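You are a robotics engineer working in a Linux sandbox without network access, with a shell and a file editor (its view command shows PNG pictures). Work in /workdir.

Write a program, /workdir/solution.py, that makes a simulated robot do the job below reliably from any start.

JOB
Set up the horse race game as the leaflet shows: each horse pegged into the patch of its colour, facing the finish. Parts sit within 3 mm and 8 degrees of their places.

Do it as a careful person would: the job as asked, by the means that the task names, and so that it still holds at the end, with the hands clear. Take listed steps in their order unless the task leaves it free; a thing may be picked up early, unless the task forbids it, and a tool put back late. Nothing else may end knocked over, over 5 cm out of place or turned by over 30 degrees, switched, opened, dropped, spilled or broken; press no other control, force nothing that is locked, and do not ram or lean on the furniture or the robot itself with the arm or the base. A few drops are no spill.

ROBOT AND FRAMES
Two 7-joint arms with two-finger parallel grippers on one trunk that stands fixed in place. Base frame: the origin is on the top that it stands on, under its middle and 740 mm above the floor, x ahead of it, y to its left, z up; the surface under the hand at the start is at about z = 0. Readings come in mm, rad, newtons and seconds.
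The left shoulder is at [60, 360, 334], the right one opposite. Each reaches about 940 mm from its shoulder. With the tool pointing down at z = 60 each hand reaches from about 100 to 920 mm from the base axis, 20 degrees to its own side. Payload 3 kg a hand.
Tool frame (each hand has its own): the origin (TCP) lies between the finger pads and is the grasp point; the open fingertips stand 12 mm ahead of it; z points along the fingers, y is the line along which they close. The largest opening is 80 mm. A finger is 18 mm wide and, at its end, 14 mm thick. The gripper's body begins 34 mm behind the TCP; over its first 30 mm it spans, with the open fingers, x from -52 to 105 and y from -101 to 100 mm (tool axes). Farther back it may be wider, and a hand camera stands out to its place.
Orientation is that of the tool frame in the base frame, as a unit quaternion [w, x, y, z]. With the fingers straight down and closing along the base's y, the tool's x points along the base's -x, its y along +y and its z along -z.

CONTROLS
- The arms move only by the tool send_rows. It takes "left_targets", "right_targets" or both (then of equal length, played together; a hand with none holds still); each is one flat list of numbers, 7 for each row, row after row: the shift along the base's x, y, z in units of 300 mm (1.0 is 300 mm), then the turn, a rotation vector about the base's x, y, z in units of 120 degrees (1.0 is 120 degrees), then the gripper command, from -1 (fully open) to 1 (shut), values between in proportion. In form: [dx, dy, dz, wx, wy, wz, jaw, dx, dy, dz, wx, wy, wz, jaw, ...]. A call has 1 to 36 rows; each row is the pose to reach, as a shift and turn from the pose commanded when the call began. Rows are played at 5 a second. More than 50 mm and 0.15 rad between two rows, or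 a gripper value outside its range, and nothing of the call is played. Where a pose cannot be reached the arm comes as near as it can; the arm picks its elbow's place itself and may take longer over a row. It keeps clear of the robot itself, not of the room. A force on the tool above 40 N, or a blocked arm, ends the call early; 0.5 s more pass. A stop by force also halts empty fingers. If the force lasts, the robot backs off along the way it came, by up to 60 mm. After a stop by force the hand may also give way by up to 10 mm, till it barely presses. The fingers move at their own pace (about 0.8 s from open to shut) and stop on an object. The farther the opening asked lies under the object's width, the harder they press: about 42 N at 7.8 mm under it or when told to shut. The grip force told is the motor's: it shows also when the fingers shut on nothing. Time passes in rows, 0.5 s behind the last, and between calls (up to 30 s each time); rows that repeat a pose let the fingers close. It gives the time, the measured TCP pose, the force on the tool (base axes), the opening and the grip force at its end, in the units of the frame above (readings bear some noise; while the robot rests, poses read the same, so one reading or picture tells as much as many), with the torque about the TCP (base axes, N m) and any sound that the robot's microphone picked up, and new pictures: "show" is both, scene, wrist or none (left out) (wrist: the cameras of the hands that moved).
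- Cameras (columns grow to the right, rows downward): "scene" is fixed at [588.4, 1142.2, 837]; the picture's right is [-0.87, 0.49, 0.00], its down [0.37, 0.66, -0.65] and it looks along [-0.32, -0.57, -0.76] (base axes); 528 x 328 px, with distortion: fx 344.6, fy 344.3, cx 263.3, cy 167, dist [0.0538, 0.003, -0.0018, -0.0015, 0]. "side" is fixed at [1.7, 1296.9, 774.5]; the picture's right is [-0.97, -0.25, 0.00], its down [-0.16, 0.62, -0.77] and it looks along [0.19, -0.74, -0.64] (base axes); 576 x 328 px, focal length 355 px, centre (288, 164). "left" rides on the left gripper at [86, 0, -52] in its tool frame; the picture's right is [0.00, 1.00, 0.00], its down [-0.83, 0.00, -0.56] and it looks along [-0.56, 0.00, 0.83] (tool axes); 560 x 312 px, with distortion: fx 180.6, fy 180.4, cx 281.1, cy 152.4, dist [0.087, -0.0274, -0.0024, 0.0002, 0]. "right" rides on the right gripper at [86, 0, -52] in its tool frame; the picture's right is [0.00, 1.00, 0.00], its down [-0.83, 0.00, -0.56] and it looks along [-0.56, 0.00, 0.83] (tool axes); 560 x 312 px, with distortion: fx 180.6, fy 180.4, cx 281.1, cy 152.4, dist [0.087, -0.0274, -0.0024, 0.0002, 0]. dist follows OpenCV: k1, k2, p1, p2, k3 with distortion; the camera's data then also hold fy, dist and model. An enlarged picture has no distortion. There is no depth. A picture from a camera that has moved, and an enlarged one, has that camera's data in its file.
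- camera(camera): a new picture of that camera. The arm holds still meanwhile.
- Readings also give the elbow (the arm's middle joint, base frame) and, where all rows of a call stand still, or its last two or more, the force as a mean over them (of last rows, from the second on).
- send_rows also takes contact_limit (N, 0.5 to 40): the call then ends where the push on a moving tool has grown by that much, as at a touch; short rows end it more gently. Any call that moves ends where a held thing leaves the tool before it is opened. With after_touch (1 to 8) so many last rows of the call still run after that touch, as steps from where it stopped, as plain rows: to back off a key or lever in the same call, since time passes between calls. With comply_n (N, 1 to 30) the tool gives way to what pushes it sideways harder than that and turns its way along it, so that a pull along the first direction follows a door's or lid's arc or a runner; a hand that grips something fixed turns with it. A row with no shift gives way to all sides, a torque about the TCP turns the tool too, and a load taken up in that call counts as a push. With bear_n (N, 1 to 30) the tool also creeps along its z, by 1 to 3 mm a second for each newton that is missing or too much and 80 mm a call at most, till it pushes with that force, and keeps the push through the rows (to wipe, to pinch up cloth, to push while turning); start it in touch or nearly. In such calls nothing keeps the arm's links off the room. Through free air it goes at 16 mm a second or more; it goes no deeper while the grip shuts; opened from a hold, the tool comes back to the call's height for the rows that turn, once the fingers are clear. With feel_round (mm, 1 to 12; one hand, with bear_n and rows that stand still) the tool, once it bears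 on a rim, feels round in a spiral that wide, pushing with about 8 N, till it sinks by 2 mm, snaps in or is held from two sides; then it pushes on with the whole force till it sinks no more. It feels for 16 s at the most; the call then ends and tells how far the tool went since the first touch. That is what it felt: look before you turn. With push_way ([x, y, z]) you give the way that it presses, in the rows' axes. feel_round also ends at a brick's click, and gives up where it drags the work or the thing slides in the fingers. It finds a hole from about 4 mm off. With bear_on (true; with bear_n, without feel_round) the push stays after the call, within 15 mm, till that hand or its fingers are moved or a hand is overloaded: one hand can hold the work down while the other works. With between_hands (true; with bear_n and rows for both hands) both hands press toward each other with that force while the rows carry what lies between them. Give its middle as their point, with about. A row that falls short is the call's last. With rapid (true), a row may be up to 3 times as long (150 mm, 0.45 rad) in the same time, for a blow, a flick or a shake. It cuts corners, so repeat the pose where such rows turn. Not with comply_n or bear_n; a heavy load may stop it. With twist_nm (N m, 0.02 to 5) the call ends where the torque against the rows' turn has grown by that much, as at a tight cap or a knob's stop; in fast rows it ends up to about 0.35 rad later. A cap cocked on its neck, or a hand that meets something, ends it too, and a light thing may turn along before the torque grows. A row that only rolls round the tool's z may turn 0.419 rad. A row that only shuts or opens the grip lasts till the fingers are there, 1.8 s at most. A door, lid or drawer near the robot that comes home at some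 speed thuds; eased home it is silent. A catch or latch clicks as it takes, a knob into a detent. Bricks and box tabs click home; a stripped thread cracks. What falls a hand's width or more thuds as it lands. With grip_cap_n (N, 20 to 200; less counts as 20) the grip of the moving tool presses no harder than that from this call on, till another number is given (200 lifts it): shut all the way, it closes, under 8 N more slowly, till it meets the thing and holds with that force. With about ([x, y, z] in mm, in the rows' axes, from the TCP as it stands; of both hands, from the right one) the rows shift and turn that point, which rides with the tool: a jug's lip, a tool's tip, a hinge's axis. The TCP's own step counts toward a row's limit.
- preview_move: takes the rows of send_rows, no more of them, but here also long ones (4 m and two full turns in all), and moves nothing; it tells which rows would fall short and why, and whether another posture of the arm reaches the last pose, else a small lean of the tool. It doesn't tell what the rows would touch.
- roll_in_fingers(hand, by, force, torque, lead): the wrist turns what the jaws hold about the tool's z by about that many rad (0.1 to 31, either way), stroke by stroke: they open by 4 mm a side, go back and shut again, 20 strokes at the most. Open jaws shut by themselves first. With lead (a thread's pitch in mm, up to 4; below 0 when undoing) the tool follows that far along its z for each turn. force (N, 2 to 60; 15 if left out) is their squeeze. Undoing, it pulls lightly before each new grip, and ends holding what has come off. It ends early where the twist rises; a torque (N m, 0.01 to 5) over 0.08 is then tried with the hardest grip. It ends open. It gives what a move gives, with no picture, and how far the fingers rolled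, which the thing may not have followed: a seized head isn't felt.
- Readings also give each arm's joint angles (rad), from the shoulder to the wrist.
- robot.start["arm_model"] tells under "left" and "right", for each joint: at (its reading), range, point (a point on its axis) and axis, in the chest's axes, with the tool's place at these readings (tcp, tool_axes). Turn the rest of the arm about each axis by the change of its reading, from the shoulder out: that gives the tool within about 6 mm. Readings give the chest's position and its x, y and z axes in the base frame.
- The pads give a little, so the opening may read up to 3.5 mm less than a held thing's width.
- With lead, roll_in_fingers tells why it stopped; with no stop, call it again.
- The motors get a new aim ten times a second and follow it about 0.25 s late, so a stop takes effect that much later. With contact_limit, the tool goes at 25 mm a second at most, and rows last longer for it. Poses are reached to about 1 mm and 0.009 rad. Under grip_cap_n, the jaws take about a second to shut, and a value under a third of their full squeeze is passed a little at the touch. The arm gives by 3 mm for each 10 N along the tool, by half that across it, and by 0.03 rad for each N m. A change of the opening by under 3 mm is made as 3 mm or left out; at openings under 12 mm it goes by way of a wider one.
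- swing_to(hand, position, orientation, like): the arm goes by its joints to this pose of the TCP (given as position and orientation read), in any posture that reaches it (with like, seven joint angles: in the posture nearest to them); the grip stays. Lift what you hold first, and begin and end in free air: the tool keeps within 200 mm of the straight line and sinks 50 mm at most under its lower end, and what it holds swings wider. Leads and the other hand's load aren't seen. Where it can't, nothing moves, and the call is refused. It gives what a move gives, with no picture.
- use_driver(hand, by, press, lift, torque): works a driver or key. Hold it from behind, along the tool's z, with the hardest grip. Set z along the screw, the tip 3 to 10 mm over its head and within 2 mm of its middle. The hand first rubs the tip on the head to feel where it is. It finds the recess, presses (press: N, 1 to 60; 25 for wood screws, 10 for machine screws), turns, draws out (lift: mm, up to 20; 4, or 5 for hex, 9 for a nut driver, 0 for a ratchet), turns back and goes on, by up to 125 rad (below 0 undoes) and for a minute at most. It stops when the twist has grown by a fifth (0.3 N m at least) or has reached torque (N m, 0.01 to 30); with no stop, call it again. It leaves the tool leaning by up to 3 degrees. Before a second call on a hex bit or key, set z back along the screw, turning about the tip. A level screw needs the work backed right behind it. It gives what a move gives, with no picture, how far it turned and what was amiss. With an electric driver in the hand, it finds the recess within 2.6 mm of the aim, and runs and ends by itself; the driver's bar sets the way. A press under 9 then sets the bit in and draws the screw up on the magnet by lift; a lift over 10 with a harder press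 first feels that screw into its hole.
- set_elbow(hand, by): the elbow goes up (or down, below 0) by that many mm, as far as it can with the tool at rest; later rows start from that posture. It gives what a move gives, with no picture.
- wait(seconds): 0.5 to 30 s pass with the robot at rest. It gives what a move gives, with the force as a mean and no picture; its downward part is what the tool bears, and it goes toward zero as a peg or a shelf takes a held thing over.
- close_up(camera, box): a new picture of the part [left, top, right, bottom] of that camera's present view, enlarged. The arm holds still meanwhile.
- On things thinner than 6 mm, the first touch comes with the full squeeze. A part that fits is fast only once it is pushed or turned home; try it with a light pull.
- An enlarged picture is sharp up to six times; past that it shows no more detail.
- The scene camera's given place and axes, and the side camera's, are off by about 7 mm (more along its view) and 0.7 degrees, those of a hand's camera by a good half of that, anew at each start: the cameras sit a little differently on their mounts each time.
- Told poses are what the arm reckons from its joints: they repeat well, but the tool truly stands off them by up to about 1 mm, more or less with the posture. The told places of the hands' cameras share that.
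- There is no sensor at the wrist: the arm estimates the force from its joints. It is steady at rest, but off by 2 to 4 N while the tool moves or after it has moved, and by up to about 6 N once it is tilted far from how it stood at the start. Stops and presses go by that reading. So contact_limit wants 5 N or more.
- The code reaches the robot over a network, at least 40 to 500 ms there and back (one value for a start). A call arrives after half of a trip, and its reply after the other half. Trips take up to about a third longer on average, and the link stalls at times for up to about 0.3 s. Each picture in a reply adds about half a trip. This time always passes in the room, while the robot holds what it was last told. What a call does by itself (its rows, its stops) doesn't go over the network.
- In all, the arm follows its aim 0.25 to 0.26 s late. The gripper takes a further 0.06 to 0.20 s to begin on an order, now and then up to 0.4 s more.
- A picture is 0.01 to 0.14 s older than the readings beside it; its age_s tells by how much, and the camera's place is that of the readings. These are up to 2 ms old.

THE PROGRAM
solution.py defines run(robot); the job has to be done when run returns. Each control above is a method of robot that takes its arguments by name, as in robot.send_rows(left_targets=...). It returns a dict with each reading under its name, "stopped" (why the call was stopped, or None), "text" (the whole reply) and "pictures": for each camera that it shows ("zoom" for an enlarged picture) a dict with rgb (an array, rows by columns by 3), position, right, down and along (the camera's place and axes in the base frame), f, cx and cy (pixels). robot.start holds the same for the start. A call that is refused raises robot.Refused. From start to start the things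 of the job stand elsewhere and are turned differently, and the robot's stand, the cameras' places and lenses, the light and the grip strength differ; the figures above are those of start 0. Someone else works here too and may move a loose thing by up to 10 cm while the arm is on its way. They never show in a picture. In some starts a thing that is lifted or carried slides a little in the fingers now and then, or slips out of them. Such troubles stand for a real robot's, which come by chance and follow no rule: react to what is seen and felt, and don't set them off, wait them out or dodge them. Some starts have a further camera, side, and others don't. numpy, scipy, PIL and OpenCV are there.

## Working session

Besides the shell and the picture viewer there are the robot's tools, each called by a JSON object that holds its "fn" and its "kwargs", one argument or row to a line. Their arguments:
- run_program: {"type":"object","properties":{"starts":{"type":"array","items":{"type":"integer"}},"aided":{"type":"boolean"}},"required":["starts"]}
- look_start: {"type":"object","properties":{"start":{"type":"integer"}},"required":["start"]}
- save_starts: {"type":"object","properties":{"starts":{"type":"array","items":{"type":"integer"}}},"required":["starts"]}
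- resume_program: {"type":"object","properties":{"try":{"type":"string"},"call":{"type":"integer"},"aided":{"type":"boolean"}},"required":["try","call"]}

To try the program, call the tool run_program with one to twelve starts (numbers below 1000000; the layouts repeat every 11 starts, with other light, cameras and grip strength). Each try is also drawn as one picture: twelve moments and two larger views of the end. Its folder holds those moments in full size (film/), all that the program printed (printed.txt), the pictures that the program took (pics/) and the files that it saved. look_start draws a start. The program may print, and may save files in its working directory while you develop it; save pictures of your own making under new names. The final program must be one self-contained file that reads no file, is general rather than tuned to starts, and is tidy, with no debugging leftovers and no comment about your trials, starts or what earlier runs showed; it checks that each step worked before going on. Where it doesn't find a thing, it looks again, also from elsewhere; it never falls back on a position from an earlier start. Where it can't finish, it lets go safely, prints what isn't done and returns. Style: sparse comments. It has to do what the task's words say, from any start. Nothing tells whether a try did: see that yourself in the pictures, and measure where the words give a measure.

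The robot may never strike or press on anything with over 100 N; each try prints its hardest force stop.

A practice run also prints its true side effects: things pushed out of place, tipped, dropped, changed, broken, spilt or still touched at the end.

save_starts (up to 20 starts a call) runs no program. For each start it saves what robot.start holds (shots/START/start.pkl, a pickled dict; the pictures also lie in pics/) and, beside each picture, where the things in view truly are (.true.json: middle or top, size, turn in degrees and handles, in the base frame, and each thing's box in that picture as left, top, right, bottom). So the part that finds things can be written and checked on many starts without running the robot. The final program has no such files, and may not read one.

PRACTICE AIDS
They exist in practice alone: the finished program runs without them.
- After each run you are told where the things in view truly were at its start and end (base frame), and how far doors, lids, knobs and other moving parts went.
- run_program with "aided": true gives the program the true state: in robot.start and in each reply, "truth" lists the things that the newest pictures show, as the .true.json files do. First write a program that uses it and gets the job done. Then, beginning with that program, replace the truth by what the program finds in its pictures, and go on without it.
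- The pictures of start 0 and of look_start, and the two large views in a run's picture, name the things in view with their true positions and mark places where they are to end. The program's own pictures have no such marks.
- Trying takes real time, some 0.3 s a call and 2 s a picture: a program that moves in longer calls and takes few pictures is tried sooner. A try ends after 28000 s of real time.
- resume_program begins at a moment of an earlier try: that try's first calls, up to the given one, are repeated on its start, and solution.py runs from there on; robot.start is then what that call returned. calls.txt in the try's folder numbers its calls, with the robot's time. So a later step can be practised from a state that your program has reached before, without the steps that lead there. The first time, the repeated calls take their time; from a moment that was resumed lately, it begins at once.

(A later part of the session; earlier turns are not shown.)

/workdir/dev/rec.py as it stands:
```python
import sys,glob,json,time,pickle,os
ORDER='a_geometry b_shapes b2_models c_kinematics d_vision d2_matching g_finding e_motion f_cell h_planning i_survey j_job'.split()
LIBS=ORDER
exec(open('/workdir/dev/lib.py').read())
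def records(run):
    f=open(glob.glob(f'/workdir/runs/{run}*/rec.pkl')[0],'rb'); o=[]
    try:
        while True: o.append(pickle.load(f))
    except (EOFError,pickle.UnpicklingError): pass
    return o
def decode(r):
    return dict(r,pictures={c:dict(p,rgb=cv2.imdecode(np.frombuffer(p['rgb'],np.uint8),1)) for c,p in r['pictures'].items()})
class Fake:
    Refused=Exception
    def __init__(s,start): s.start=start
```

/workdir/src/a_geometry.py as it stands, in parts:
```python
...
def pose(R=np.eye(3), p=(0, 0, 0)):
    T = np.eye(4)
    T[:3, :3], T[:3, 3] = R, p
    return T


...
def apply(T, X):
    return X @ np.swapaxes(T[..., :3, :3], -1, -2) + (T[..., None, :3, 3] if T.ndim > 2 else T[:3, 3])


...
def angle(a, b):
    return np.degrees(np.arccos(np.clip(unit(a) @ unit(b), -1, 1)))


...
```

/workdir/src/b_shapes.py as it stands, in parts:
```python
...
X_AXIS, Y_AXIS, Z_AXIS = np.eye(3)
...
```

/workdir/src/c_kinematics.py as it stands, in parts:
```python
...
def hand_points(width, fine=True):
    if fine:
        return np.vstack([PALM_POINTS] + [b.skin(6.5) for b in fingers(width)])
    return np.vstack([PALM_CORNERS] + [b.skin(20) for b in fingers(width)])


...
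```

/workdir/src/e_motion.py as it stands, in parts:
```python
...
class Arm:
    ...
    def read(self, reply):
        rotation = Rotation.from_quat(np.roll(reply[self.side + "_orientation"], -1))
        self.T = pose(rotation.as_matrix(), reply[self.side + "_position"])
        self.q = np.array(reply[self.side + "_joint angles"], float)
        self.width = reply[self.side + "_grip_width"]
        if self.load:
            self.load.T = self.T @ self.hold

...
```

```bash
cd /workdir; for s in 1 5 9 4 7 8; do echo "## $s"; grep -A5 "plan beam" runs/044_start$s/log.txt | grep -v "gauge\|tour\|fit aim\|fit hand"| cut -c1-220 | head -40; done
```

```text
## 1
 190  388.3  168  plan beam [ 346.6 -110.5   13. ] 1.3 [r c0.4 tilt0 roll-0 at[-55.   0.  18.] w16+14] [r c0.1 tilt0 roll0 at[-55.   0.  18.] w16+7]
 190  388.3  168   pick
 197  405.2  168     fit inspect beam 0.82 [ 1.4 -0.1 -0.8  0.   0.1 -0.2] yaw 3.3 tilt 0.1 | true [-1.   0.6  0.8] yaw -87.0 tilt 0
 198  409.2  168    rows r 4 [ 293.9 -113.9   21.2] F [1.4 0.5 1.8] w 29.5  the force on the tool changed by as much as was a
 200  411.7  168    closed True 15.5 16
--
 222  465.6  219  plan beam [ 330.9 -124.5    8. ] 7.3 [l c0.3 tilt0 roll-0 at[-0. -8. 13.] w26+14] <meet [467. 246. 188.] w16> [r c0.2 tilt15 roll0 at[-55.   0.  14.] w16+7]
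 222  465.6  219   pick
 229  482.7  219     fit inspect beam 0.82 [ 0.5  0.7 -0.7  0.  -0.1 -0. ] yaw 1.2 tilt 90.0 | true [-0.4 -0.2  0.7] yaw 91.0 tilt 90
 230  486.6  219    rows l 4 [ 330.4 -123.9   21.4] F [-1.3  0.2  2.2] w 40.0  the force on the tool changed by as much as was a
 232  489.1  219 HALT in pick the beam was missed
 232  489.1  219 HUNT beam
--
 260  541.1  261  plan beam [ 332.  -124.6    8. ] 7.4 [r c0.3 tilt0 roll0 at[-0. -8. 13.] w26+14] <meet [353. 225. 187.] w16> [l c0.2 tilt15 roll0 at[-75.   0.  14.] w16+7]
 260  541.1  261   pick
 267  559.5  262     fit inspect beam 0.87 [-1.9  0.2 -0.9 -0.  -0.1 -0.2] yaw 1.0 tilt 90.0 | true [0.9 0.5 0.9] yaw 91.0 tilt 90
 268  563.4  262    rows r 4 [ 330.9 -124.1   21.5] F [ 2.4 -0.3  1.3] w 40.0  the force on the tool changed by as much as was a
 270  566.6  262 HALT in pick the beam was missed
 270  566.6  262 HUNT beam
--
 288  612.1  308  plan beam [ 330.9 -124.5    8. ] 9.9 [l c3.0 tilt0 roll0 at[-0. -8. 13.] w26+14] <meet [467. 246. 188.] w16> [r c0.2 tilt15 roll0 at[-55.   0.  14.] w16+7]
 288  612.1  308   pick
 295  629.3  308     fit inspect beam 0.82 [ 0.5  0.8 -1.   0.  -0.1  0. ] yaw 1.1 tilt 90.0 | true [-0.4 -0.3  1. ] yaw 91.0 tilt 90
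 296  633.2  308    rows l 4 [ 330.4 -123.5   21.2] F [-1.2 -1.6  2.1] w 40.0  the force on the tool changed by as much as was a
 298  635.6  308    closed True 24.8 26
 300  636.9  309  plan beam [ 329.8 -123.3   68. ] 5.9 <meet [469. 247. 190.] w16> [r c0.2 tilt15 roll0 at[-55.   0.  14.] w16+7]
 300  636.9  309   hand_over
 311  660.8  310    closed True 15.8 16
 316  670.3  311  plan beam [462.3 240.1 178.4] 0.2 [r c0.2 tilt15 roll0 at[-54.  -0.  13.] w17+7]
 316  670.3  311   place
## 5
 303  645.5  239  plan beam [270.4  -5.8  13. ] 1.1 [l c0.1 tilt0 roll0 at[-55.   0.  18.] w16+14] [l c0.1 tilt0 roll0 at[-55.   0.  18.] w16+7]
 303  645.5  239   pick
 311  663.1  239     fit inspect beam 0.83 [-0.3  0.6 -0.4 -0.  -0.  -1. ] yaw 0.9 tilt 0.0 | true [ 1.  -0.9  0.4] yaw -89.0 tilt 0
 313  668.7  239    closed True 16.1 16
 317  674.9  240 DROP beam -55 [269.9  -5.1 101.5] [-0.  -0.8  0.6]
--
 364  787.3  294  plan beam [279.4 -13.6   8. ] 7.5 [r c0.3 tilt0 roll-0 at[30.  8. 13.] w26+14] <meet [259. 316. 193.] w16> [l c0.1 tilt0 roll0 at[-55.   0.  14.] w16+7]
 364  787.3  294   pick
 368  794.3  294     fit inspect beam 0.89 [-3.5 -1.8 -0.9 -0.  -0.   0.1] yaw 2.6 tilt 90.0 | true [1.1 0.4 0.9] yaw 93.0 tilt 90
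 369  798.6  294    rows r 4 [306.2 -14.3  21.3] F [0.5 0.3 1.3] w 40.0  the force on the tool changed by as much as was a
 371  801.3  294 HALT in pick the beam was missed
 371  801.3  294 HUNT beam
--
 393  846.8  347  plan beam [275.9 -15.1   8. ] 7.5 [l c0.3 tilt0 roll0 at[30.  8. 13.] w26+14] <meet [341. 295. 193.] w16> [r c0.1 tilt0 roll0 at[-55.   0.  14.] w16+7]
 393  846.8  347   pick
 400  866.8  347     fit inspect beam 0.89 [ 1.1  0.9 -0.8  0.  -0.1 -0.2] yaw 2.5 tilt 90.0 | true [-0.  -0.8  0.8] yaw 93.0 tilt 90
 401  871.1  347    rows l 4 [306.4 -14.4  21.4] F [-0.8 -1.7 -1.3] w 40.0  the force on the tool changed by as much as was a
 403  873.8  347    closed True 25.2 26
 405  875.2  348  plan beam [275.1 -14.5  67.4] 5.8 <meet [343. 298. 195.] w16> [r c0.1 tilt0 roll0 at[-55.   0.  14.] w16+7]
 405  875.2  348   hand_over
 419  902.5  350    closed True 16.1 16
 423  912.0  350  plan beam [312.2 296.7 183.5] 0.1 [r c0.1 tilt0 roll0 at[-55.   0.  14.] w17+7]
 423  912.0  350   place
## 9
 275  512.7  171  plan beam [388.8  87.8  13. ] 1.3 [l c0.1 tilt0 roll0 at[-75.   0.  18.] w16+14] [l c0.1 tilt0 roll0 at[-75.   0.  18.] w16+7]
 275  512.7  171   pick
 283  530.2  172     fit inspect beam 0.72 [-0.6 -0.6 -0.8 -0.   0.  -0.1] yaw 1.9 tilt 0.0 | true [ 0.8 -0.2  0.8] yaw -88.0 tilt 0
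 285  535.2  172    closed True 16.1 16
 289  541.4  172 DROP beam -55 [387.2  87.9 101.2] [ 0.  -0.8  0.6]
--
 301  549.9  177  plan beam [399.7  83.6   8. ] 7.3 [r c0.3 tilt0 roll-0 at[ 0.  8. 13.] w26+14] <meet [415. 370. 188.] w16> [l c0.2 tilt15 roll0 at[-55.   0.  14.] w16+7]
 301  549.9  177   pick
 309  571.7  178     fit inspect beam 0.83 [-1.   1.2 -1.1 -0.  -0.1  0.1] yaw 5.2 tilt 90.0 | true [ 1.2 -0.8  1.1] yaw 95.0 tilt 90
 310  575.6  178    rows r 4 [399.3  84.4  21.7] F [0.3 0.5 1.4] w 39.5  the force on the tool changed by as much as was a
 312  578.0  178 HALT in pick the beam was missed
 312  578.0  178 HUNT beam
--
 320  583.6  210  plan beam [400.2  84.4   8. ] 8.0 [l c0.3 tilt0 roll-0 at[30.  8. 13.] w26+14] <meet [430. 398. 193.] w16> [r c0.6 tilt0 roll0 at[-55.   0.  14.] w16+7]
 320  583.6  210   pick
 327  626.7  210     fit inspect beam 0.84 [-0.8 -0.9 -0.7 -0.   0.1 -0.2] yaw 5.0 tilt 90.0 | true [0.6 0.5 0.7] yaw 95.0 tilt 90
 328  630.6  210    rows l 4 [428.   85.3  21.1] F [ 0.7 -1.5 -0.1] w 40.0  the force on the tool changed by as much as was a
 330  632.9  210    closed True 25.2 26
 332  634.2  212  plan beam [396.6  83.4  67.2] 6.3 <meet [420. 401. 216.] w16> [r c0.6 tilt0 roll0 at[-55.   0.  14.] w16+7]
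 332  634.2  212   hand_over
 345  664.8  213    closed True 16.1 16
 349  673.0  214  plan beam [407.6 385.4 192.9] 0.7 [r c0.7 tilt1 roll-0 at[-57.   0.  13.] w17+7]
 349  673.0  214   place
 350  673.0  214   REFUSED swing_to right [390.3 359.8 169.9] it found no way there; nothing moved
## 4
 268  451.4  143  plan beam [273.7  -6.2  13. ] 1.1 [r c0.1 tilt0 roll0 at[-55.   0.  18.] w16+14] [r c0.1 tilt0 roll0 at[-55.   0.  18.] w16+7]
 268  451.4  143   pick
 272  455.7  143     fit inspect beam 0.89 [-0.7  0.3 -0.5  0.  -0.1  0.3] yaw 0.8 tilt 0.1 | true [ 1.1 -0.1  0.5] yaw -89.0 tilt 0
 274  460.2  143    closed True 16.1 16
 278  465.5  144 DROP beam 55 [272.4  -4.7 102.4] [-0.   0.8  0.6]
--
 300  509.7  187  plan beam [289.4 -18.6  13. ] 1.1 [r c0.1 tilt0 roll-0 at[-55.   0.  18.] w16+14] [r c0.1 tilt0 roll0 at[-55.   0.  18.] w16+7]
 300  509.7  187   pick
 304  516.2  187     fit inspect beam 0.89 [-1.2 -0.2 -0.7  0.  -0.1  0.1] yaw 2.1 tilt 0.1 | true [ 0.8 -0.2  0.7] yaw -88.0 tilt 0
 305  520.0  187    rows r 4 [342.  -17.1  21. ] F [2.2 2.1 0.6] w 30.0  the force on the tool changed by as much as was a
 307  522.2  187    closed True 15.8 16
 309  523.4  188  plan beam [287.6 -18.9  72.2] 0.1 [r c0.1 tilt1 roll1 at[-55.   0.  23.] w17+7]
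 309  523.4  188   place
## 7
## 8
 506 1071.6  516  plan beam [ 374.8 -908.1   12.2] 1.3 [r c0.3 tilt1 roll1 at[-55.   0.  18.] w16+14] [r c0.2 tilt0 roll0 at[-55.   0.  18.] w16+7]
 506 1071.6  516   pick
 510 1076.8  516     fit inspect beam 0.87 [ 1.3 -0.3 -0.3 -0.  -0.1 -0.1] yaw 0.8 tilt 1.0 | true [-1.1  0.4  1. ] yaw -89.0 tilt 0
 512 1081.7  516    closed True 16.0 16
 516 1087.5  516 DROP beam 55 [ 375.8 -907.6  101.1] [ 0.  -0.8  0.6]
--
 538 1133.8  558  plan beam [ 371.  -912.4    8. ] 13.4 [r c0.5 tilt0 roll-0 at[ 0.  8. 13.] w26+14] <meet [ 390. -428.  238.] w26> <meet [ 332. -371.  212.] w16> [r c0.2 tilt0 roll0 at[-55.   0.  14.] w16+7]
 538 1133.8  558   pick
 542 1147.6  558     fit inspect beam 0.88 [-0.5  0.2 -0.8 -0.  -0.   0. ] yaw 1.0 tilt 90.0 | true [0.5 0.2 0.8] yaw 91.0 tilt 90
 543 1151.5  558    rows r 4 [ 370.4 -912.6   21.1] F [-0.1  3.5  1.2] w 39.9  the force on the tool changed by as much as was a
 545 1153.7  558    closed True 25.2 26
 547 1155.0  560  plan beam [ 370.  -911.8   67. ] 11.7 <meet [ 378. -427.  240.] w26> <meet [ 332. -371.  212.] w16> [r c0.2 tilt0 roll0 at[-55.   0.  14.] w16+7]
 547 1155.0  560   hand_over
 557 1175.7  561    closed True 26.0 26
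 561 1182.8  564  plan beam [ 382.7 -419.8  224.5] 5.8 <meet [ 333. -369.  212.] w16> [r c0.2 tilt0 roll0 at[-55.   0.  14.] w16+7]
 561 1182.8  564   hand_over
 571 1201.2  564    closed True 16.0 16
 577 1210.8  566  plan beam [ 302.7 -403.7  187.6] 0.3 [r c0.3 tilt2 roll-0 at[63.  0. 17.] w17+7]
 577 1210.8  566   place
```

```bash
cd /workdir; for f in runs/04[0-4]_*/log.txt; do awk -v f=$f '/ plan /{p=$0} /  pick$/{k=1} /place$|hand_over$/{k=0} /  rows /{ if(k) print substr(f,6,14), substr(p,17,110), "\n      ", substr($0,17,70)}' $f; done | head -120
```

```text
040_start885/l   plan black horse [352.4 826.2  24.6] 4.3 [l c0.5 tilt30 roll0 at[-0. -0. 22.] w62+14] [l c2.3 tilt30 roll0 a 
           rows l 3 [352.4 828.   91.3] F [ 1.   2.5 -2. ] w 32.4  the held t
040_start890/l   plan beam [ 274.2 -407.8   13. ] 3.0 [r c0.6 tilt30 roll-0 at[-79.   0.  21.] w16+14] [r c0.5 tilt30 roll0 a 
           rows r 4 [ 350.7 -413.4   24.2] F [-0.3  0.9 -1.1] w 31.7  the for
040_start897/l   plan yellow horse [219.2 721.5  24.7] 2.8 [l c0.7 tilt30 roll0 at[ 0. -0. 22.] w10+14] [l c2.1 tilt30 roll0  
           rows l 3 [218.4 722.8  91.9] F [ 0.8 -0.2 -1.6] w 0.0  the held th
040_start897/l   plan red horse [329.9 747.3  24.7] 1.6 [l c0.2 tilt15 roll0 at[ 0.  0. 22.] w10+14] [l c1.4 tilt15 roll0 at[ 
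           rows l 3 [330.7 749.1  92. ] F [-1.2 -0.8  0.1] w 0.0  the held th
040_start897/l   plan orange horse [170.6 496.7  24.7] 5.4 [l c2.1 tilt45 roll-0 at[-10.  -0.  23.] w10+14] [l c2.8 tilt45 ro 
           rows l 3 [177.2 504.6  91.6] F [-0.3 -1.2 -0.2] w 0.0  the held th
040_start897/l   plan post [421.2  41.6  57.9] 0.1 [l c0.0 tilt0 roll0 at[-0.  0. 57.] w14+14] [l c0.0 tilt0 roll0 at[-0.  0. 
           rows l 3 [420.1  41.6 136.7] F [0.4 0.6 0.7] w 0.0  the held thing
042_start1000/   plan post [ 415.  -297.8   58. ] 0.2 [l c0.1 tilt0 roll-0 at[-0.  0. 57.] w14+14] [l c0.1 tilt0 roll0 at[-0. 
           rows l 3 [ 414.5 -298.4  136.2] F [ 1.4 -1.  -0.3] w 0.0  the held
042_start1000/   plan beam [ 275.3 -407.    13. ] 3.0 [r c0.6 tilt30 roll-0 at[-79.   0.  21.] w16+14] [r c0.5 tilt30 roll0 a 
           rows r 4 [ 350.3 -413.4   24.2] F [-0.3  1.5 -0.4] w 31.6  the for
042_start1001/   plan fence [122.3 537.3  20. ] 3.9 [l c2.1 tilt30 roll-0 at[24.  0. 25.] w8+14] [l c1.5 tilt30 roll0 at[24.  
           rows l 3 [123.3 559.2  94.8] F [ 0.6 -0.6 -0.6] w 0.0  the held th
042_start991/l   plan beam [ 344.9 -110.4   13. ] 1.3 [r c0.4 tilt0 roll-0 at[-55.   0.  18.] w16+14] [r c0.1 tilt0 roll0 at[ 
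           rows r 4 [ 294.  -113.1   21.3] F [1.2 1.5 1.6] w 29.7  the force 
042_start992/l   plan cup [ 500.9 -106.    11.7] 7.8 [r c1.3 tilt3 roll-0 at[4. 0. 2.] w22+14] <meet [472. 133. 249.] w26> [l 
           rows r 3 [ 487.9 -108.    78. ] F [ 0.8 -0.2  2.6] w 0.0  the held
042_start996/l   plan beam [ 463.3 -112.8   13. ] 1.0 [l c0.2 tilt0 roll-0 at[-55.   0.  18.] w16+14] [l c0.0 tilt0 roll0 at[ 
           rows l 4 [ 413.4 -114.8   20.8] F [ 0.6 -2.7  1.1] w 30.0  the for
042_start999/l   plan beam [485.2  87.3  13. ] 1.3 [l c0.1 tilt0 roll-0 at[-75.   0.  18.] w16+14] [l c0.2 tilt0 roll0 at[-75 
           rows l 4 [410.4  84.3  21.1] F [-0.5  0.8  0.9] w 30.2  the force 
044_start1/log   plan beam [ 346.6 -110.5   13. ] 1.3 [r c0.4 tilt0 roll-0 at[-55.   0.  18.] w16+14] [r c0.1 tilt0 roll0 at[ 
           rows r 4 [ 293.9 -113.9   21.2] F [1.4 0.5 1.8] w 29.5  the force 
044_start1/log   plan beam [ 330.9 -124.5    8. ] 7.3 [l c0.3 tilt0 roll-0 at[-0. -8. 13.] w26+14] <meet [467. 246. 188.] w16 
           rows l 4 [ 330.4 -123.9   21.4] F [-1.3  0.2  2.2] w 40.0  the for
044_start1/log   plan beam [ 332.  -124.6    8. ] 7.4 [r c0.3 tilt0 roll0 at[-0. -8. 13.] w26+14] <meet [353. 225. 187.] w16> 
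           rows r 4 [ 330.9 -124.1   21.5] F [ 2.4 -0.3  1.3] w 40.0  the for
044_start1/log   plan beam [ 330.9 -124.5    8. ] 9.9 [l c3.0 tilt0 roll0 at[-0. -8. 13.] w26+14] <meet [467. 246. 188.] w16> 
           rows l 4 [ 330.4 -123.5   21.2] F [-1.2 -1.6  2.1] w 40.0  the for
044_start4/log   plan fence [315.  102.3  30. ] 1.1 [l c0.5 tilt15 roll0 at[25.  0. 23.] w8+14] [l c0.2 tilt15 roll-0 at[25.  
           rows l 3 [314.7  76.9 103.6] F [-0.6  0.  -0.2] w 0.0  the held th
044_start4/log   plan beam [289.4 -18.6  13. ] 1.1 [r c0.1 tilt0 roll-0 at[-55.   0.  18.] w16+14] [r c0.1 tilt0 roll0 at[-55 
           rows r 4 [342.  -17.1  21. ] F [2.2 2.1 0.6] w 30.0  the force on 
044_start5/log   plan post [377.   87.8  28. ] NO WAY 
           rows l 3 [510.8  50.5  43.4] F [-0.5 -1.6 -0.6] w 7.3  the force o
044_start5/log   plan beam [279.4 -13.6   8. ] 7.5 [r c0.3 tilt0 roll-0 at[30.  8. 13.] w26+14] <meet [259. 316. 193.] w16> [ 
           rows r 4 [306.2 -14.3  21.3] F [0.5 0.3 1.3] w 40.0  the force on 
044_start5/log   plan beam [275.9 -15.1   8. ] 7.5 [l c0.3 tilt0 roll0 at[30.  8. 13.] w26+14] <meet [341. 295. 193.] w16> [r 
           rows l 4 [306.4 -14.4  21.4] F [-0.8 -1.7 -1.3] w 40.0  the force 
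044_start7/log   plan post [138.5 255.7   8. ] NO WAY 
           rows r 3 [532.1 -36.8  28.8] F [-0.5 -0.6  3.2] w 8.0  the force o
044_start7/log   plan post [138.5 255.7   8. ] NO WAY 
           rows r 5 [171.7 269.4  32.5] F [-2.  -2.7  0.7] w 0.0  the force o
044_start7/log   plan post [137.9 251.    8. ] NO WAY 
           rows r 5 [172.4 263.9  32.7] F [-0.7 -0.2  2.7] w 0.0  the force o
044_start7/log   plan post [138.4 248.6   8. ] NO WAY 
           rows r 6 [172.5 261.2  32.3] F [-0.8 -2.   2.5] w 0.0  the force o
044_start7/log   plan post [138.5 246.4   8. ] NO WAY 
           rows r 6 [161.1 256.7  32.2] F [-0.7 -1.2  1.3] w 0.0  the force o
044_start7/log   plan post [137.3 238.2   8. ] NO WAY 
           rows r 6 [159.2 248.5  32.4] F [-1.5 -1.4  1.4] w 0.0  the force o
044_start8/log   plan post [ 451.2 -709.8    8. ] NO WAY 
           rows r 6 [ 428.8 -715.5   30. ] F [-0.4  4.1 -2.3] w 0.0  the forc
044_start8/log   plan post [ 408.4 -724.9    8. ] NO WAY 
           rows r 14 [ 404.1 -710.7   25.7] F [ 0.8  1.2 -0.3] w 0.0  the for
044_start8/log   plan post [ 405.4 -726.2    8. ] NO WAY 
           rows r 14 [ 396.4 -711.9   25.7] F [-0.3 -0.7 -1.5] w 0.0  the for
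044_start8/log   plan post [ 397.4 -727.2    8. ] NO WAY 
           rows r 3 [ 484.8 -221.1   66.2] F [ 0.1  0.7 -1. ] w 13.9  the for
044_start8/log   plan post [ 397.4 -727.2    8. ] NO WAY 
           rows r 13 [ 404.4 -712.9   25.7] F [0.3 3.1 0.9] w 0.0  the force 
044_start8/log   plan post [ 395.8 -727.1   10.4] NO WAY 
           rows r 6 [ 482.7 -713.7   17.3] F [ 1.8  4.  -2. ] w 0.0  the forc
044_start8/log   plan post [ 395.8 -727.1   10.4] NO WAY 
           rows r 5 [ 395.7 -722.3   29.9] F [0.6 1.5 0.5] w 0.0  the force o
044_start8/log   plan post [ 395.8 -727.1   10.4] NO WAY 
           rows r 12 [ 358.2 -717.1   28.5] F [-0.8  2.9  0.3] w 0.0  the for
044_start8/log   plan post [ 544.  -213.3    8. ] NO WAY 
           rows r 3 [ 410.4 -103.5   28.3] F [-0.3  0.9  0.4] w 8.0  the forc
044_start8/log   plan beam [ 371.  -912.4    8. ] 13.4 [r c0.5 tilt0 roll-0 at[ 0.  8. 13.] w26+14] <meet [ 390. -428.  238.] 
           rows r 4 [ 370.4 -912.6   21.1] F [-0.1  3.5  1.2] w 39.9  the for
044_start9/log   plan beam [399.7  83.6   8. ] 7.3 [r c0.3 tilt0 roll-0 at[ 0.  8. 13.] w26+14] <meet [415. 370. 188.] w16> [ 
           rows r 4 [399.3  84.4  21.7] F [0.3 0.5 1.4] w 39.5  the force on 
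044_start9/log   plan beam [400.2  84.4   8. ] 8.0 [l c0.3 tilt0 roll-0 at[30.  8. 13.] w26+14] <meet [430. 398. 193.] w16> [ 
           rows l 4 [428.   85.3  21.1] F [ 0.7 -1.5 -0.1] w 40.0  the force 
```

```bash
cd /workdir; cat > dev/y2.py <<'E'
import sys
exec(open('dev/st.py').read())
out=[]
for d in sorted(glob.glob('runs/04[0-4]_*'))+sorted(glob.glob('runs/03[5-9]_*')):
    try: R=list(records(d[5:]))
    except Exception as e: continue
    for n,e in enumerate(R):
        if n==0 or e[0]!='send_rows' or not isinstance(e[2],dict): continue
        name,k,r=e; sd='left' if 'left_targets' in k else 'right'
        if 'contact_limit' not in k: continue
        T=pose(Rotation.from_quat(np.roll(r[sd+'_orientation'],-1)).as_matrix(),r[sd+'_position'])
        w=r[sd+'_grip_width']
        low=apply(T,hand_points(round(w)))[:,2].min()
        if low<11: out.append((round(low,1),d[5:],n,sd[0],T[:3,3].round(1).tolist(),round(angle(T[:3,2],-Z_AXIS)),w,bool(r['stopped']),r[sd+'_force'][2]))
for o in sorted(out): print(*o)
E
timeout 550 python dev/y2.py | awk 'NR<=40 || NR%4==0' | head -90
```

```text
1.0 042_start992 361 l [153.3, 173.0, 15.9] 30 34.3 False 2.1
1.1 044_start8 424 l [517.7, -20.8, 15.2] 17 27.9 False 1.6
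1.2 040_start890 350 r [511.1, -332.7, 16.0] 27 39.9 False -3.7
1.3 042_start1000 328 r [510.8, -332.8, 16.1] 27 40.0 False -1.6
1.3 044_start9 231 l [525.8, 218.1, 15.4] 16 27.8 False -1.2
1.4 043_start1 371 l [570.3, 687.4, 15.4] 15 39.2 False 0.9
1.7 040_start897 84 l [231.3, 732.1, 15.5] 12 64.4 False -0.2
1.8 040_start882 488 r [487.0, -108.2, 14.3] 3 35.9 False 1.9
1.8 040_start897 174 l [349.8, 854.8, 15.4] 12 64.4 False 0.7
2.1 042_start1001 421 r [133.5, 165.7, 14.2] 0 34.0 False 0.4
2.1 042_start992 400 r [487.1, -107.9, 14.7] 3 36.1 False 1.8
2.4 044_start8 458 r [479.9, -231.0, 14.4] 0 0.0 False -0.7
2.6 040_start885 247 l [188.5, 673.2, 18.5] 15 43.9 False 0.6
2.7 042_start995 235 l [188.4, 671.9, 18.6] 15 44.1 False 0.7
2.7 044_start8 459 r [531.6, -216.4, 14.7] 0 0.0 False -0.4
3.0 044_start7 186 l [488.0, 64.3, 15.3] 2 27.9 False 0.6
3.1 044_start9 191 r [538.3, 187.3, 15.5] 2 28.1 False 2.4
3.2 040_start880 298 l [97.6, 190.1, 17.2] 15 33.9 False 1.5
3.3 041_start990 277 l [96.9, 190.2, 17.2] 15 33.9 False 2.1
3.3 043_start1 264 l [459.4, -116.3, 15.3] 0 40.0 False 1.1
3.3 043_start1 573 l [580.0, 612.2, 15.5] 0 39.2 False 1.2
3.3 044_start8 307 r [482.7, -713.7, 17.3] 15 0.0 True -2.0
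3.4 040_start897 257 l [166.3, 551.4, 15.8] 3 63.6 False 0.1
3.5 043_start1 749 l [570.3, 701.6, 15.5] 0 39.2 False 1.2
3.6 043_start1 481 l [555.6, 633.8, 15.7] 0 39.2 False 1.7
3.6 044_start8 306 r [483.7, -692.1, 17.6] 15 0.0 False 1.5
3.6 044_start8 477 l [598.7, -202.0, 15.9] 2 28.1 False 0.0
3.7 044_start8 384 r [136.3, -726.1, 15.9] 2 27.9 False 1.6
3.9 043_start1 335 l [555.5, 627.2, 16.5] 3 25.6 False 4.9
4.5 043_start1 662 l [587.0, 622.7, 16.6] 0 39.2 False 0.7
4.8 040_start887 142 l [181.8, 644.4, 18.7] 3 44.0 False 3.4
4.8 042_start992 498 r [384.9, -211.6, 17.0] 0 29.9 False 0.4
4.8 043_start1 229 r [473.5, -109.0, 16.9] 0 29.9 False 1.8
4.9 040_start888 430 r [321.8, -908.6, 17.5] 1 29.6 False 0.0
5.0 044_start8 511 r [321.6, -908.8, 17.5] 1 30.2 False 0.3
5.2 040_start882 568 r [385.3, -210.6, 17.2] 0 29.9 False 2.3
5.3 042_start997 146 l [180.2, 644.4, 19.3] 3 44.0 False -0.3
5.4 042_start1001 556 r [401.1, 99.3, 17.5] 0 29.9 False 0.3
5.4 042_start994 424 r [327.8, -5.5, 17.4] 0 29.7 False 1.8
5.4 042_start997 481 r [281.4, -4.1, 17.4] 0 29.8 False 0.2
5.7 040_start884 480 r [220.4, -6.2, 17.8] 0 29.7 False 0.5
5.8 041_start990 436 r [402.5, 98.2, 17.8] 0 29.8 False -0.6
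6.0 040_start897 640 l [572.5, -89.6, 18.1] 0 30.0 False -0.3
6.4 043_start1 632 l [587.5, 621.8, 19.2] 5 25.6 False 3.0
8.3 042_start992 419 r [480.9, -128.9, 21.4] 2 40.0 False 1.2
8.9 044_start9 328 l [428.0, 85.3, 21.1] 0 40.0 True -0.1
9.1 044_start1 198 r [293.9, -113.9, 21.2] 0 29.5 True 1.8
9.3 042_start1000 439 r [350.3, -413.4, 24.2] 30 31.6 True -0.4
9.5 044_start1 268 r [330.9, -124.1, 21.5] 0 40.0 True 1.3
10.1 036_start5 114 l [120.3, 688.8, 25.0] 45 0.0 False 4.6
10.8 036_start5 96 l [171.8, 697.1, 25.2] 20 0.0 True 1.6
11.0 036_start5 132 l [125.6, 695.4, 25.9] 30 0.0 True 1.0
```

```bash
cd /workdir; cat dev/x1.py; python dev/x1.py 044_start1 197 229 267 295; ls runs/044_start1 runs/044_start1/film
```

```text
exec(open('/workdir/dev/rec.py').read())
R=records(sys.argv[1]); ims=[]
for n in map(int,sys.argv[2:]):
    name,k,r=R[n]
    if name!='close_up': print(n,name); continue
    im=decode(r)['pictures']['zoom']['rgb'].copy(); cv2.putText(im,f'{n} {k["camera"][0]}',(3,15),0,.5,(255,255,0),1); ims.append(im)
while len(ims)%3: ims.append(ims[0]*0)
cv2.imwrite('/workdir/dev/g.png',np.vstack([np.hstack(ims[i:i+3]) for i in range(0,len(ims),3)])[...,::-1])
runs/044_start1:
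calls.txt
film
film.png
log.txt
pics
printed.txt
rec.pkl
snap.pkl
solution.py

runs/044_start1/film:
00_0s.png
01_25s.png
02_46s.png
03_72s.png
04_99s.png
05_156s.png
06_206s.png
07_258s.png
08_356s.png
09_462s.png
10_556s.png
11_697s.png
```

View /workdir/dev/g.png

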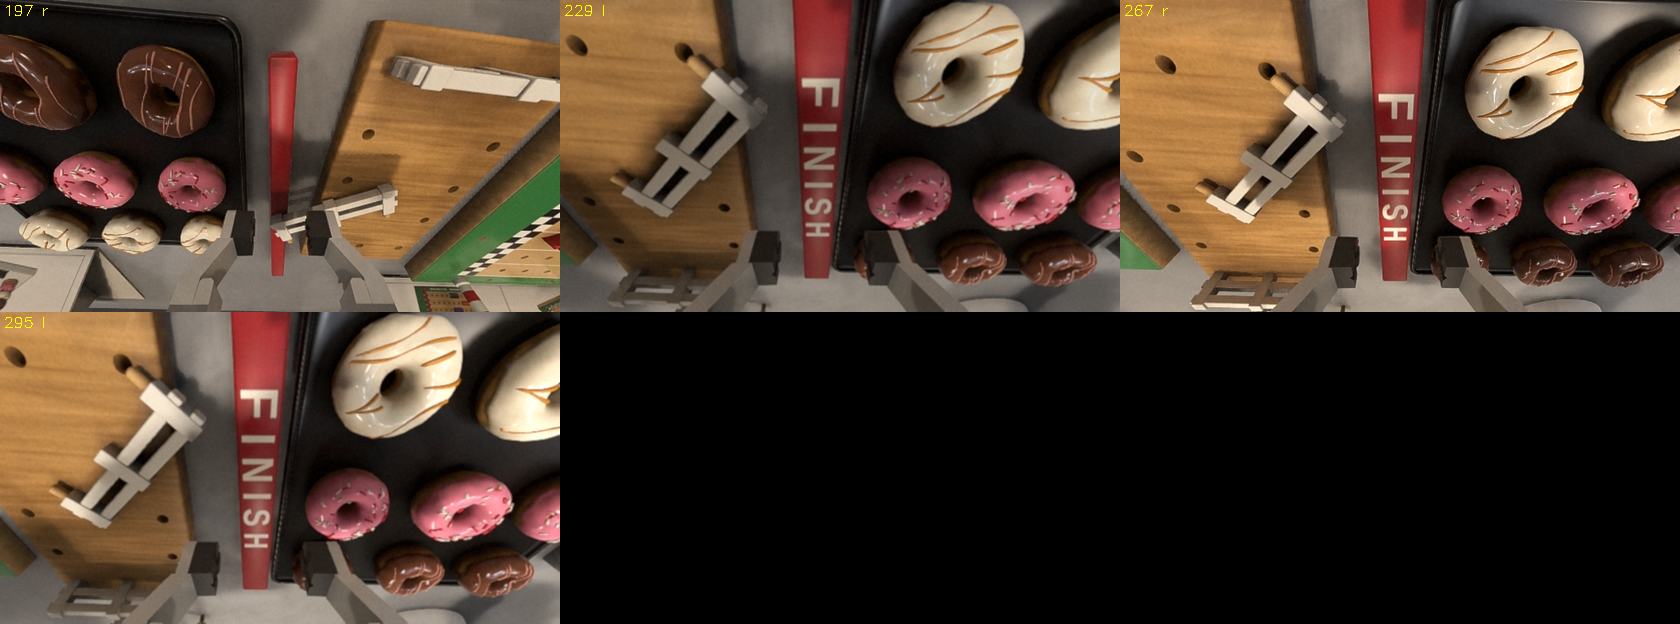

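```bash
cd /workdir; cat src/f_cell.py; cat src/i_survey.py
```

```text
# ---------------------------------------------------------------- the table and what is on it

NEXT_GAME = 425


class Thing:
    def __init__(self, name, shape, colour):
        self.name, self.shape, self.colour = name, shape, colour
        self.T, self.known, self.is_sure = None, False, True
        self.rivals, self.not_at, self.doubts, self.shoves = [], [], 0, 0
        self.colours = np.where(shape.colours == "own", colour, shape.colours)
        self.shades = sorted(set(self.colours) - {""})
        self.palette = np.where(self.colours == "", -1, np.searchsorted(self.shades, self.colours))

    @property
    def centre(self):
        return apply(self.T, self.shape.centre)

    def solids(self):
        return [] if self.T is None else [box.at(self.T) for box in self.shape.boxes]


class Cell:
    def __init__(self, robot):
        self.robot = robot
        self.arms = [Arm(self, side) for side in ("left", "right")]
        self.board, self.leaflet = Thing("board", BOARD, "wood"), Thing("leaflet", LEAFLET, "wood")
        self.blocks = [Thing("block", shape, "wood") for shape in BLOCKS]
        self.parts = ([Thing(f"{colour} horse", HORSE, colour) for colour in PATCHES]
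                      + [Thing("fence", FENCE, "white") for _ in range(4)] + [Thing("cup", CUP, "gold")]
                      + [Thing("post", POST, "red") for _ in range(2)] + [Thing("beam", BEAM, "red")])
        self.surveyed = self.heard_fall = False

    def call(self, control, **arguments):
        try:
            reply = getattr(self.robot, control)(**arguments)
        except self.robot.Refused as refusal:
            raise Refusal(f"{control} was refused") from refusal
        self.heard_fall |= "thud" in reply["text"]
        if "left_position" in reply:
            for arm in self.arms:
                arm.read(reply)
        return reply

    def bounds(self):
        """Room that the arms keep out of: the walls, the next game, and where nothing has been looked at."""
        wall = self.board.T[1, 3] + 1020 if self.board.known else max(510, self.robot.start["left_position"][1] + 140)
        out = [Box((715, -2000, 0), (900, 2000, 1200)), Box((-500, wall, 0), (900, 2000, 1200)),
               Box((-1200, -2000, -500), (-220, 2000, 170))]
        if self.board.T is None:
            return out + [Box((-100, -2000, 0), (800, 2000, 280))]
        x, y = self.board.T[:2, 3]
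        out += [Box((440, -2000, 0), (900, y - 620, 285)), Box((160, -2000, 0), (900, y - 620, 130)),
                Box((160, -2000, 0), (900, y - 470, 35))]
        if self.leaflet.T is None:
            out.append(Box((x + 140, y - 300, 0), (900, y + 300, 275)))
        return out if self.surveyed else out + [Box((-100, -2000, 0), (900, 2000, 115))]

    def low_air(self):
        """Layers that a swing leaves as soon as it can: over the whole table, and a thicker one over the next game."""
        layers = [Box((-100, -2000, -500), (900, 2000, 40))]
        return layers if self.board.T is None else layers + [Box((-100, -2000, -500), (900, self.board.T[1, 3] - NEXT_GAME, 150))]

    def floors(self):
        return [solid for thing in [self.board] + self.blocks for solid in thing.solids()]

    def fixtures(self):
        return self.bounds() + self.leaflet.solids()

    def part_solids(self, but=None):
        return [solid for part in self.parts if part is not but for solid in part.solids()]

    def solids(self, but=None):
        return [TABLE] + self.floors() + self.fixtures() + self.part_solids(but)

    def obstructions(self, part):
        return self.floors() + self.leaflet.solids()[:1] + self.part_solids(part)

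    def holder(self, part):
        return next((arm for arm in self.arms if arm.load is part), None)

    def sits_in(self, part, name, slot):
        return part.name == name and part.known and not self.holder(part) and part.shape.offset(part.T, self.board.T @ slot) < 3

    def is_seated(self, part):
        return any(self.sits_in(part, *step) for step in SLOTS)

    def loose(self):
        return [part for part in self.parts if part.known and not self.holder(part) and not self.is_seated(part)]

    def is_filled(self, name, slot):
        return any(self.sits_in(part, name, slot) for part in self.parts)

    def unfilled(self):
        return [(name, slot) for name, slot in SLOTS if not self.is_filled(name, slot)]

    def stands_on(self, part, floor):
        return part.T is not None and not self.holder(part) and floor.solids()[0].distance(part.centre * [1, 1, 0]) < 2

    def move_floor(self, floor, T):
        """Sets the pose of the board or a block, and takes along what stands on it."""
        if floor.T is not None:
            T = max(T @ floor.shape.symmetries, key=lambda option: option[:3, 0] @ floor.T[:3, 0])
            for part in self.parts:
                if self.stands_on(part, floor):
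                    part.T = T @ inv(floor.T) @ part.T
        floor.T, floor.known = T, True

    def photograph(self, camera, lo, hi, zoom=None):
        """The part lo to hi of a camera's view, in one enlargement or, at a given zoom, pieced together from several."""
        full = np.array(self.robot.start["pictures"][camera]["rgb"].shape[1::-1], float)
        lo, hi = np.clip(lo, 0, full - 20), np.clip(hi, 20, full)
        size = full / max(zoom or 1, min(6, (full / (hi - lo)).min()))
        counts = np.ceil((hi - lo - size - 1) / (size - 8)).clip(0).astype(int) + 1
        starts = [np.linspace(a, b - s, n) if n > 1 else [np.clip((a + b - s) / 2, 0, f - s)]
                  for a, b, s, n, f in zip(lo, hi, size, counts, full)]
        tiles = [self.call("close_up", camera=camera, box=[*corner.tolist(), *(corner + size).tolist()])["pictures"]["zoom"]
                 for corner in lattice(*starts)]
        if len(tiles) == 1:
            return tiles[0]
        f = tiles[0]["f"]
        corners = np.array([(np.array([[0, 0], full - 1]) - [t["cx"], t["cy"]]) * f / t["f"] for t in tiles])
        grid = corners.reshape(*counts, 2, 2)
        origin = np.array([grid[0, :, 0, 0].max(), grid[:, 0, 0, 1].max()])
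        extent = np.array([grid[-1, :, 1, 0].min(), grid[:, -1, 1, 1].min()]) - origin
        canvas = np.zeros((int(extent[1]), int(extent[0]), 4), np.float32)
        for tile, corner in zip(tiles, corners[:, 0] - origin):
            layer = np.dstack([tile["rgb"], np.ones(tile["rgb"].shape[:2])]).astype(np.float32)
            layer = cv2.warpAffine(layer, np.c_[np.eye(2) * f / tile["f"], corner], canvas.shape[1::-1])
            shared, filled = (layer[..., 3] > .999) & (canvas[..., 3] > .999), layer[..., 3] > .999
            if shared.sum() > 200:
                layer[..., :3] *= np.median((canvas[shared, :3] + 1) / (layer[shared, :3] + 1), 0)
            canvas[filled] = layer[filled]
        canvas = canvas[..., :3].clip(0, 255).astype(np.uint8)
        return dict(tiles[0], rgb=canvas, cx=-origin[0], cy=-origin[1])


# ---------------------------------------------------------------- looking round

Outlook = namedtuple("Outlook", "arm q cost shown")
SURE, BORNE_OUT, OUTLOOK_HEIGHT = .6, .42, 325
BOARD_DRIFT, SEAT_SLACK = 8, (2, 2, 1, .5, .5, 1)


def outlooks(cell, spots, earlier):
    """Postures high over the table, each with the spots that it shows well and from a side not yet taken."""
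    lo, hi = spots.min(0), spots.max(0)
    more = max(0, 200 - (hi[1] - lo[1]) / 2)
    poses = np.array([shift(x, y, OUTLOOK_HEIGHT) @ turn("z", bearing) @ DOWNWARD @ turn("y", tilt) for x, y, bearing, tilt in
                      lattice((200, 330, 460), span(lo[1] - more, hi[1] + more, 130), np.arange(0, 360, 45), (0, -14))])
    taken, found = [unit(view.eye - spots) * view.shows(spots)[:, None] for view in earlier], []
    for arm in cell.arms:
        q, cost = arm.best_postures(poses)
        easy = np.flatnonzero(cost < 4)
        for i in easy[arm.is_free(q[easy])] if len(easy) else ():
            camera = poses[i] @ CAMERA
            d, ray = apply(inv(camera), spots), camera[:3, 3] - spots
            shown = (np.abs(d[:, 0]) < .98 * d[:, 2]) & (d[:, 1] > -.66 * d[:, 2]) & (d[:, 1] < .12 * d[:, 2])
            shown &= dot(ray, ray) < 580 ** 2
            for side in taken:
                shown &= dot(side, unit(ray)) < .9
            shown[shown] = ~hidden(STAND + cell.leaflet.solids()[:1], spots[shown], camera[:3, 3])
            found.append(Outlook(arm, q[i], cost[i] + arm.reluctance, shown))
    return found


def tour(cell, spots, earlier=(), most=7):
    """Pictures from above that together show the spots."""
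    options, wanted, views = outlooks(cell, spots, earlier), np.ones(len(spots), bool), []
    for _ in range(min(len(options), most + 12)):
        options.sort(key=lambda option: (option.shown & wanted).sum() / (8 + option.cost - option.arm.other.is_parked))
        arm, q, _, shown = options.pop()
        new = spots[shown & wanted]
        if len(views) == most or len(new) <= len(spots) / 150:
            break
        if arm.other.park() and arm.go(q):
            views.append(arm.look(np.vstack(new[:, None] + lattice((-45, 45), (-45, 45), (-15, 40))), 3))
            wanted &= ~(shown & views[-1].shows(spots))
    return views


def spots_round(cell, centre, reach):
    """Places on the table, within reach of a centre along x and y, where a part may be."""
    lo, hi = np.maximum(centre[:2] - reach, [20, -2000]), np.minimum(centre[:2] + reach, [630, 2000])
    spots = lattice(span(lo[0], hi[0], 25), span(lo[1], hi[1], 25), (15,))
    return spots[(clearance(STAND, spots) > 20) & (clearance(cell.leaflet.solids(), spots) > 13)]


def table_spots(cell):
    return spots_round(cell, cell.board.centre + [0, 20, 0], np.array([400, 490]))


def glimpse_board(cell):
    """The likeliest pose of the board by the fixed cameras."""
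    best = Find(0, None)
    for camera in sorted({"scene", "side"} & set(cell.robot.start["pictures"])):
        if best.score < SURE + .15:
            picture = cell.photograph(camera, np.zeros(2), np.full(2, 1000.))
            view = View(picture, colour_cast(picture["rgb"]), blockers=STAND + [solid for arm in cell.arms for solid in arm.body()])
            best = max([best] + search(cell.board, [Plan(view, (0, -900), (750, 900), 4)], spots=4), key=lambda find: find.score)
    return best


def find_board(cell):
    """Finds the board with a hand's camera, first near where it is thought to be."""
    views = []
    for reach, most in ((170, 1), (260, 3), (600, 5)):
        centre = cell.board.centre
        views += tour(cell, spots_round(cell, centre, reach), views, most)
        plans = [Plan(view, (0, centre[1] - reach - 200), (750, centre[1] + reach + 200), 4) for view in views]
        for score, T in distinct(BOARD, search(cell.board, plans, blockers=cell.part_solids(), spots=4), 30, 2):
            if score < SURE:
                T, score = lock_on_board(max(plans, key=lambda plan: plan.worth(T[:3, 3], BOARD.size / 3)).view, T)
            if score > SURE:
                return cell.move_floor(cell.board, levelled(T, BOARD_HEIGHT))
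    raise Halt("the board was not found")


def confirm_board(cell, view):
    """Sets a picture right by the board in it, or finds the board anew if it isn't where it had been."""
    board, support = refine(BOARD, cell.board.T, [view], on_level(BOARD, cell.board.T), most=900, blockers=cell.part_solids())
    if support > BORNE_OUT and BOARD.offset(board, cell.board.T) < BOARD_DRIFT:
        view.remount(inv(view.told) @ cell.board.T @ inv(board) @ view.T)
    else:
        find_board(cell)


def tool_pose_to_see(target, distance, elevation, bearing):
    """The tool pose that has the target a little above the middle of the picture."""
    return (shift(*target) @ turn("z", bearing) @ turn("y", elevation) @ shift(-distance)
            @ turn("y", -52) @ DOWNWARD @ shift(*-CAMERA[:3, 3]))


def align_camera(arm, count, give):
    """Learns how the hand's camera sits from pictures of the board, taken from several sides."""
    cell, views, taken = arm.cell, [], []
    near = np.clip(apply(inv(cell.board.T), arm.chain.shoulder)[0], -70, 70)
    distances, elevations, bearings = lattice((230, 290, 380), (38, 50, 65, 80), np.arange(0, 360, 20)).T
    arm.other.park()
    for along, across in ((1, 0), (.2, 0), (1, 30), (.6, -30))[:count]:
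        target = apply(cell.board.T, np.array([near * along, across, 0]))
        q, cost = arm.best_postures(np.array([tool_pose_to_see(target, *way) for way in zip(distances, elevations, bearings)]))
        cost += 2 * (distances > 300) + 1.5 * (elevations < 45)
        cost += sum(3 * np.cos(np.radians(bearings - old)).clip(0) ** 2 for old in taken)
        for i in np.argsort(cost)[:25]:
            if cost[i] < 10 and arm.is_free(q[i])[0] and arm.go(q[i]):
                taken.append(bearings[i])
                views.append(arm.look(target + lattice((-1, 1), (-1, 1), (0,)) * distances[i] / 4))
                break
    result = calibrate(views, cell.board.T, give)
    if result:
        arm.mount, cell.board.T = result
    return bool(result)


def is_doubtful(thing, plans, blockers):
    """Whether the pictures show the place of a thing well, but not the thing."""
    if max(plan.worth(thing.centre, thing.shape.size / 3) for plan in plans) < .6:
        return False
    find = judge(thing, thing.T, plans, blockers)
    return find.score < SURE - .1 or thing.shape.offset(find.T, thing.T) > 6


def check_seat(cell, part, seat, views):
    """Whether the pictures show the part down in this seat or standing on its rims; if so, its pose is noted."""
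    shape, reach, blockers = part.shape, PEG_REACH[part.shape], cell.obstructions(part)
    shares = [view.shows(apply(seat, shape.skin[::20]), blockers).mean() for view in views]
    views = [view for view, share in zip(views, shares) if share > max(.15, .7 * max(shares))]
    leans = [shift(z=PEG / 2) @ turn("y", np.degrees(np.arcsin(side * PEG / (2 * reach)))) for side in (1, -1) if reach]
    fits = [refine(shape, seat @ guess, views, SEAT_SLACK, seat, blockers=blockers) for guess in [EYE, shift(z=PEG)] + leans]
    T, support = max(fits, key=lambda fit: fit[1])
    down = right_way_up(shape, fits[0][0], views, blockers)
    if fits[0][1] > max(BORNE_OUT, support - .06) and shape.offset(down, seat) < 4 + shape.size / 100:
        part.T = seat
    elif support > BORNE_OUT + .05 * (1 + part.doubts):
        part.T = right_way_up(shape, T, views, blockers)
    else:
        return False
    part.rivals = []
    return True


def find_fixtures(cell, views):
    shares = [view.shows(apply(cell.board.T, BOARD.skin[::50])).mean() for view in views]
    if cell.surveyed and max(shares, default=0) > .35:
        confirm_board(cell, views[np.argmax(shares)])
    x, y = cell.board.centre[:2]
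    if cell.leaflet.T is None:
        finds = search(cell.leaflet, [Plan(view, (x + 140, y - 400), (720, y + 400), 4) for view in views], spots=3)
        cell.leaflet.T = finds[0].T if finds and finds[0].score > .45 else None
    sheet = cell.leaflet.solids()[:1]
    blockers = sheet + cell.part_solids()
    plans = [Plan(view, (-60, y - 520), (720, y + 600), 4, sheet, [cell.board]) for view in views]
    for block in cell.blocks:
        if not block.known or is_doubtful(block, plans, blockers):
            finds = search(block, plans, blockers=blockers, spots=3)
            if finds and finds[0].score > .45:
                cell.move_floor(block, finds[0].T)


def unclaimed(cell, part, finds):
    """Those finds that are not some known part, with less credit for unlikely ones, the best first."""
    taken, kept = [solid for other in cell.parts if other.known for solid in other.solids()], []
    for score, T in finds:
        refuted = any(np.linalg.norm(apply(T, part.shape.centre) - spot) < 15 for spot in part.not_at)
        on_rims = T[2, 2] > .99 and T[2, 3] > BLOCK_HEIGHT + PEG / 2
        outside = T[0, 3] > 675 or (T[1, 3] < cell.board.T[1, 3] - NEXT_GAME and part.shape is not BEAM)
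        if (clearance(taken, apply(T, part.shape.skin[::7])) < .5).mean() < .15:
            kept.append(Find(score - .2 * refuted - .15 * outside - .04 * on_rims, T))
    return ranked(kept)


def tumbled_finds(part, seeds, plans, floors, blockers):
    poses = [find.T for seed in distinct(part.shape, seeds, part.shape.size, 2)
             for find in tumble(part, apply(seed.T, part.shape.centre), plans, floors)]
    return [Find(score - .1, T) for score, T in (judge(part, T, plans, blockers, 12) for T in poses)]


def take_stock(cell, views, wanted=None):
    """Checks what is known against the pictures, and searches them for whatever is missing; less will do for a wanted part."""
    if not views:
        return
    find_fixtures(cell, views)
    y, floors, sheet = cell.board.centre[1], cell.floors(), cell.leaflet.solids()[:1]
    known, searched = [cell.board], {}
    plans = [Plan(view, (-60, y - 560), (720, y + 620), 2, sheet, known) for view in views]
    for part in cell.parts:
        if part.known and not cell.holder(part) and not cell.is_seated(part):
            part.known = not is_doubtful(part, plans, floors + sheet)
    for name, slot in cell.unfilled() if cell.surveyed else ():
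        lost = [part for part in cell.parts if part.name == name and not part.known]
        if lost and not any(part.known and part.shape.offset(part.T, cell.board.T @ slot) < 15 for part in cell.parts):
            lost[0].known = check_seat(cell, lost[0], cell.board.T @ slot, views)
    known += [part for part in cell.parts if part.known]
    for part in [part for part in cell.parts[::-1] if not part.known]:
        if part.name not in searched:
            spots = {FENCE: 20, POST: 8}.get(part.shape, 10 if part.colour == "black" else 4)
            searched[part.name] = search(part, plans, floors, floors + sheet, spots)
        finds = unclaimed(cell, part, searched[part.name])
        if cell.surveyed and finds and finds[0].score < .9:
            finds = ranked(finds + unclaimed(cell, part, tumbled_finds(part, finds, plans, floors, floors + sheet)))
        if finds and finds[0].score > SURE - .13 * (part is wanted):
            near = [find for find in finds if find.score > finds[0].score - .15 and part.shape.offset(find.T, finds[0].T) < 70]
            part.T, *part.rivals = [find.T for find in distinct(part.shape, near, 6, 4)]
            part.known, part.is_sure = True, finds[0].score > SURE
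            known.append(part)


def hunt(cell, part, views=()):
    """Looks for a part, first from two sides round its last place, then all over the table and from other sides."""
    last, rounds = part.T, [[table_spots(cell)]] * 2
    if last is not None:
        rounds.insert(0, [spots_round(cell, part.centre, reach) for reach in (125, 90)])
    part.T, part.known = None, False
    for post in cell.parts:
        if part.shape is BEAM and post.shape is POST and cell.is_seated(post):
            post.known = False
    for left, regions in zip(range(len(rounds))[::-1], rounds):
        for spots in regions:
            views = [*tour(cell, spots, views), *views]
        take_stock(cell, views, None if left else part)
        if part.known:
            return
        if last is not None:
            part.not_at.append(apply(last, part.shape.centre))
    raise Lost(f"the {part.name} was not found")


def get_ready(cell):
    """Finds the board, learns the hands' cameras and surveys the table."""
    glimpse = glimpse_board(cell)
    for arm in cell.arms:
        if arm.T[2, 3] < OUTLOOK_HEIGHT:
            arm.rise(OUTLOOK_HEIGHT + 10 - arm.T[2, 3])
    for arm in cell.arms:
        arm.choose_rest()
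        arm.park()
    if glimpse.score < SURE:
        glimpse = max(glimpse, glimpse_board(cell), key=lambda find: find.score)
    if glimpse.T is None:
        raise Halt("the board was not found")
    cell.board.T = glimpse.T
    for _ in range(3):
        find_board(cell)
        for arm in cell.arms:
            arm.choose_rest()
        near, far = sorted(cell.arms, key=lambda arm: abs(arm.chain.shoulder[1] - cell.board.centre[1]))
        if align_camera(near, 4, 30):
            break
    else:
        raise Halt("the board could not be measured")
    far.reluctance = 0 if align_camera(far, 3, .5) else 4
    views = []
    for _ in range(2):
        if cell.leaflet.T is None or not all(thing.known for thing in cell.blocks + cell.parts):
            views += tour(cell, table_spots(cell), views)
            take_stock(cell, views)
    cell.surveyed = True
```

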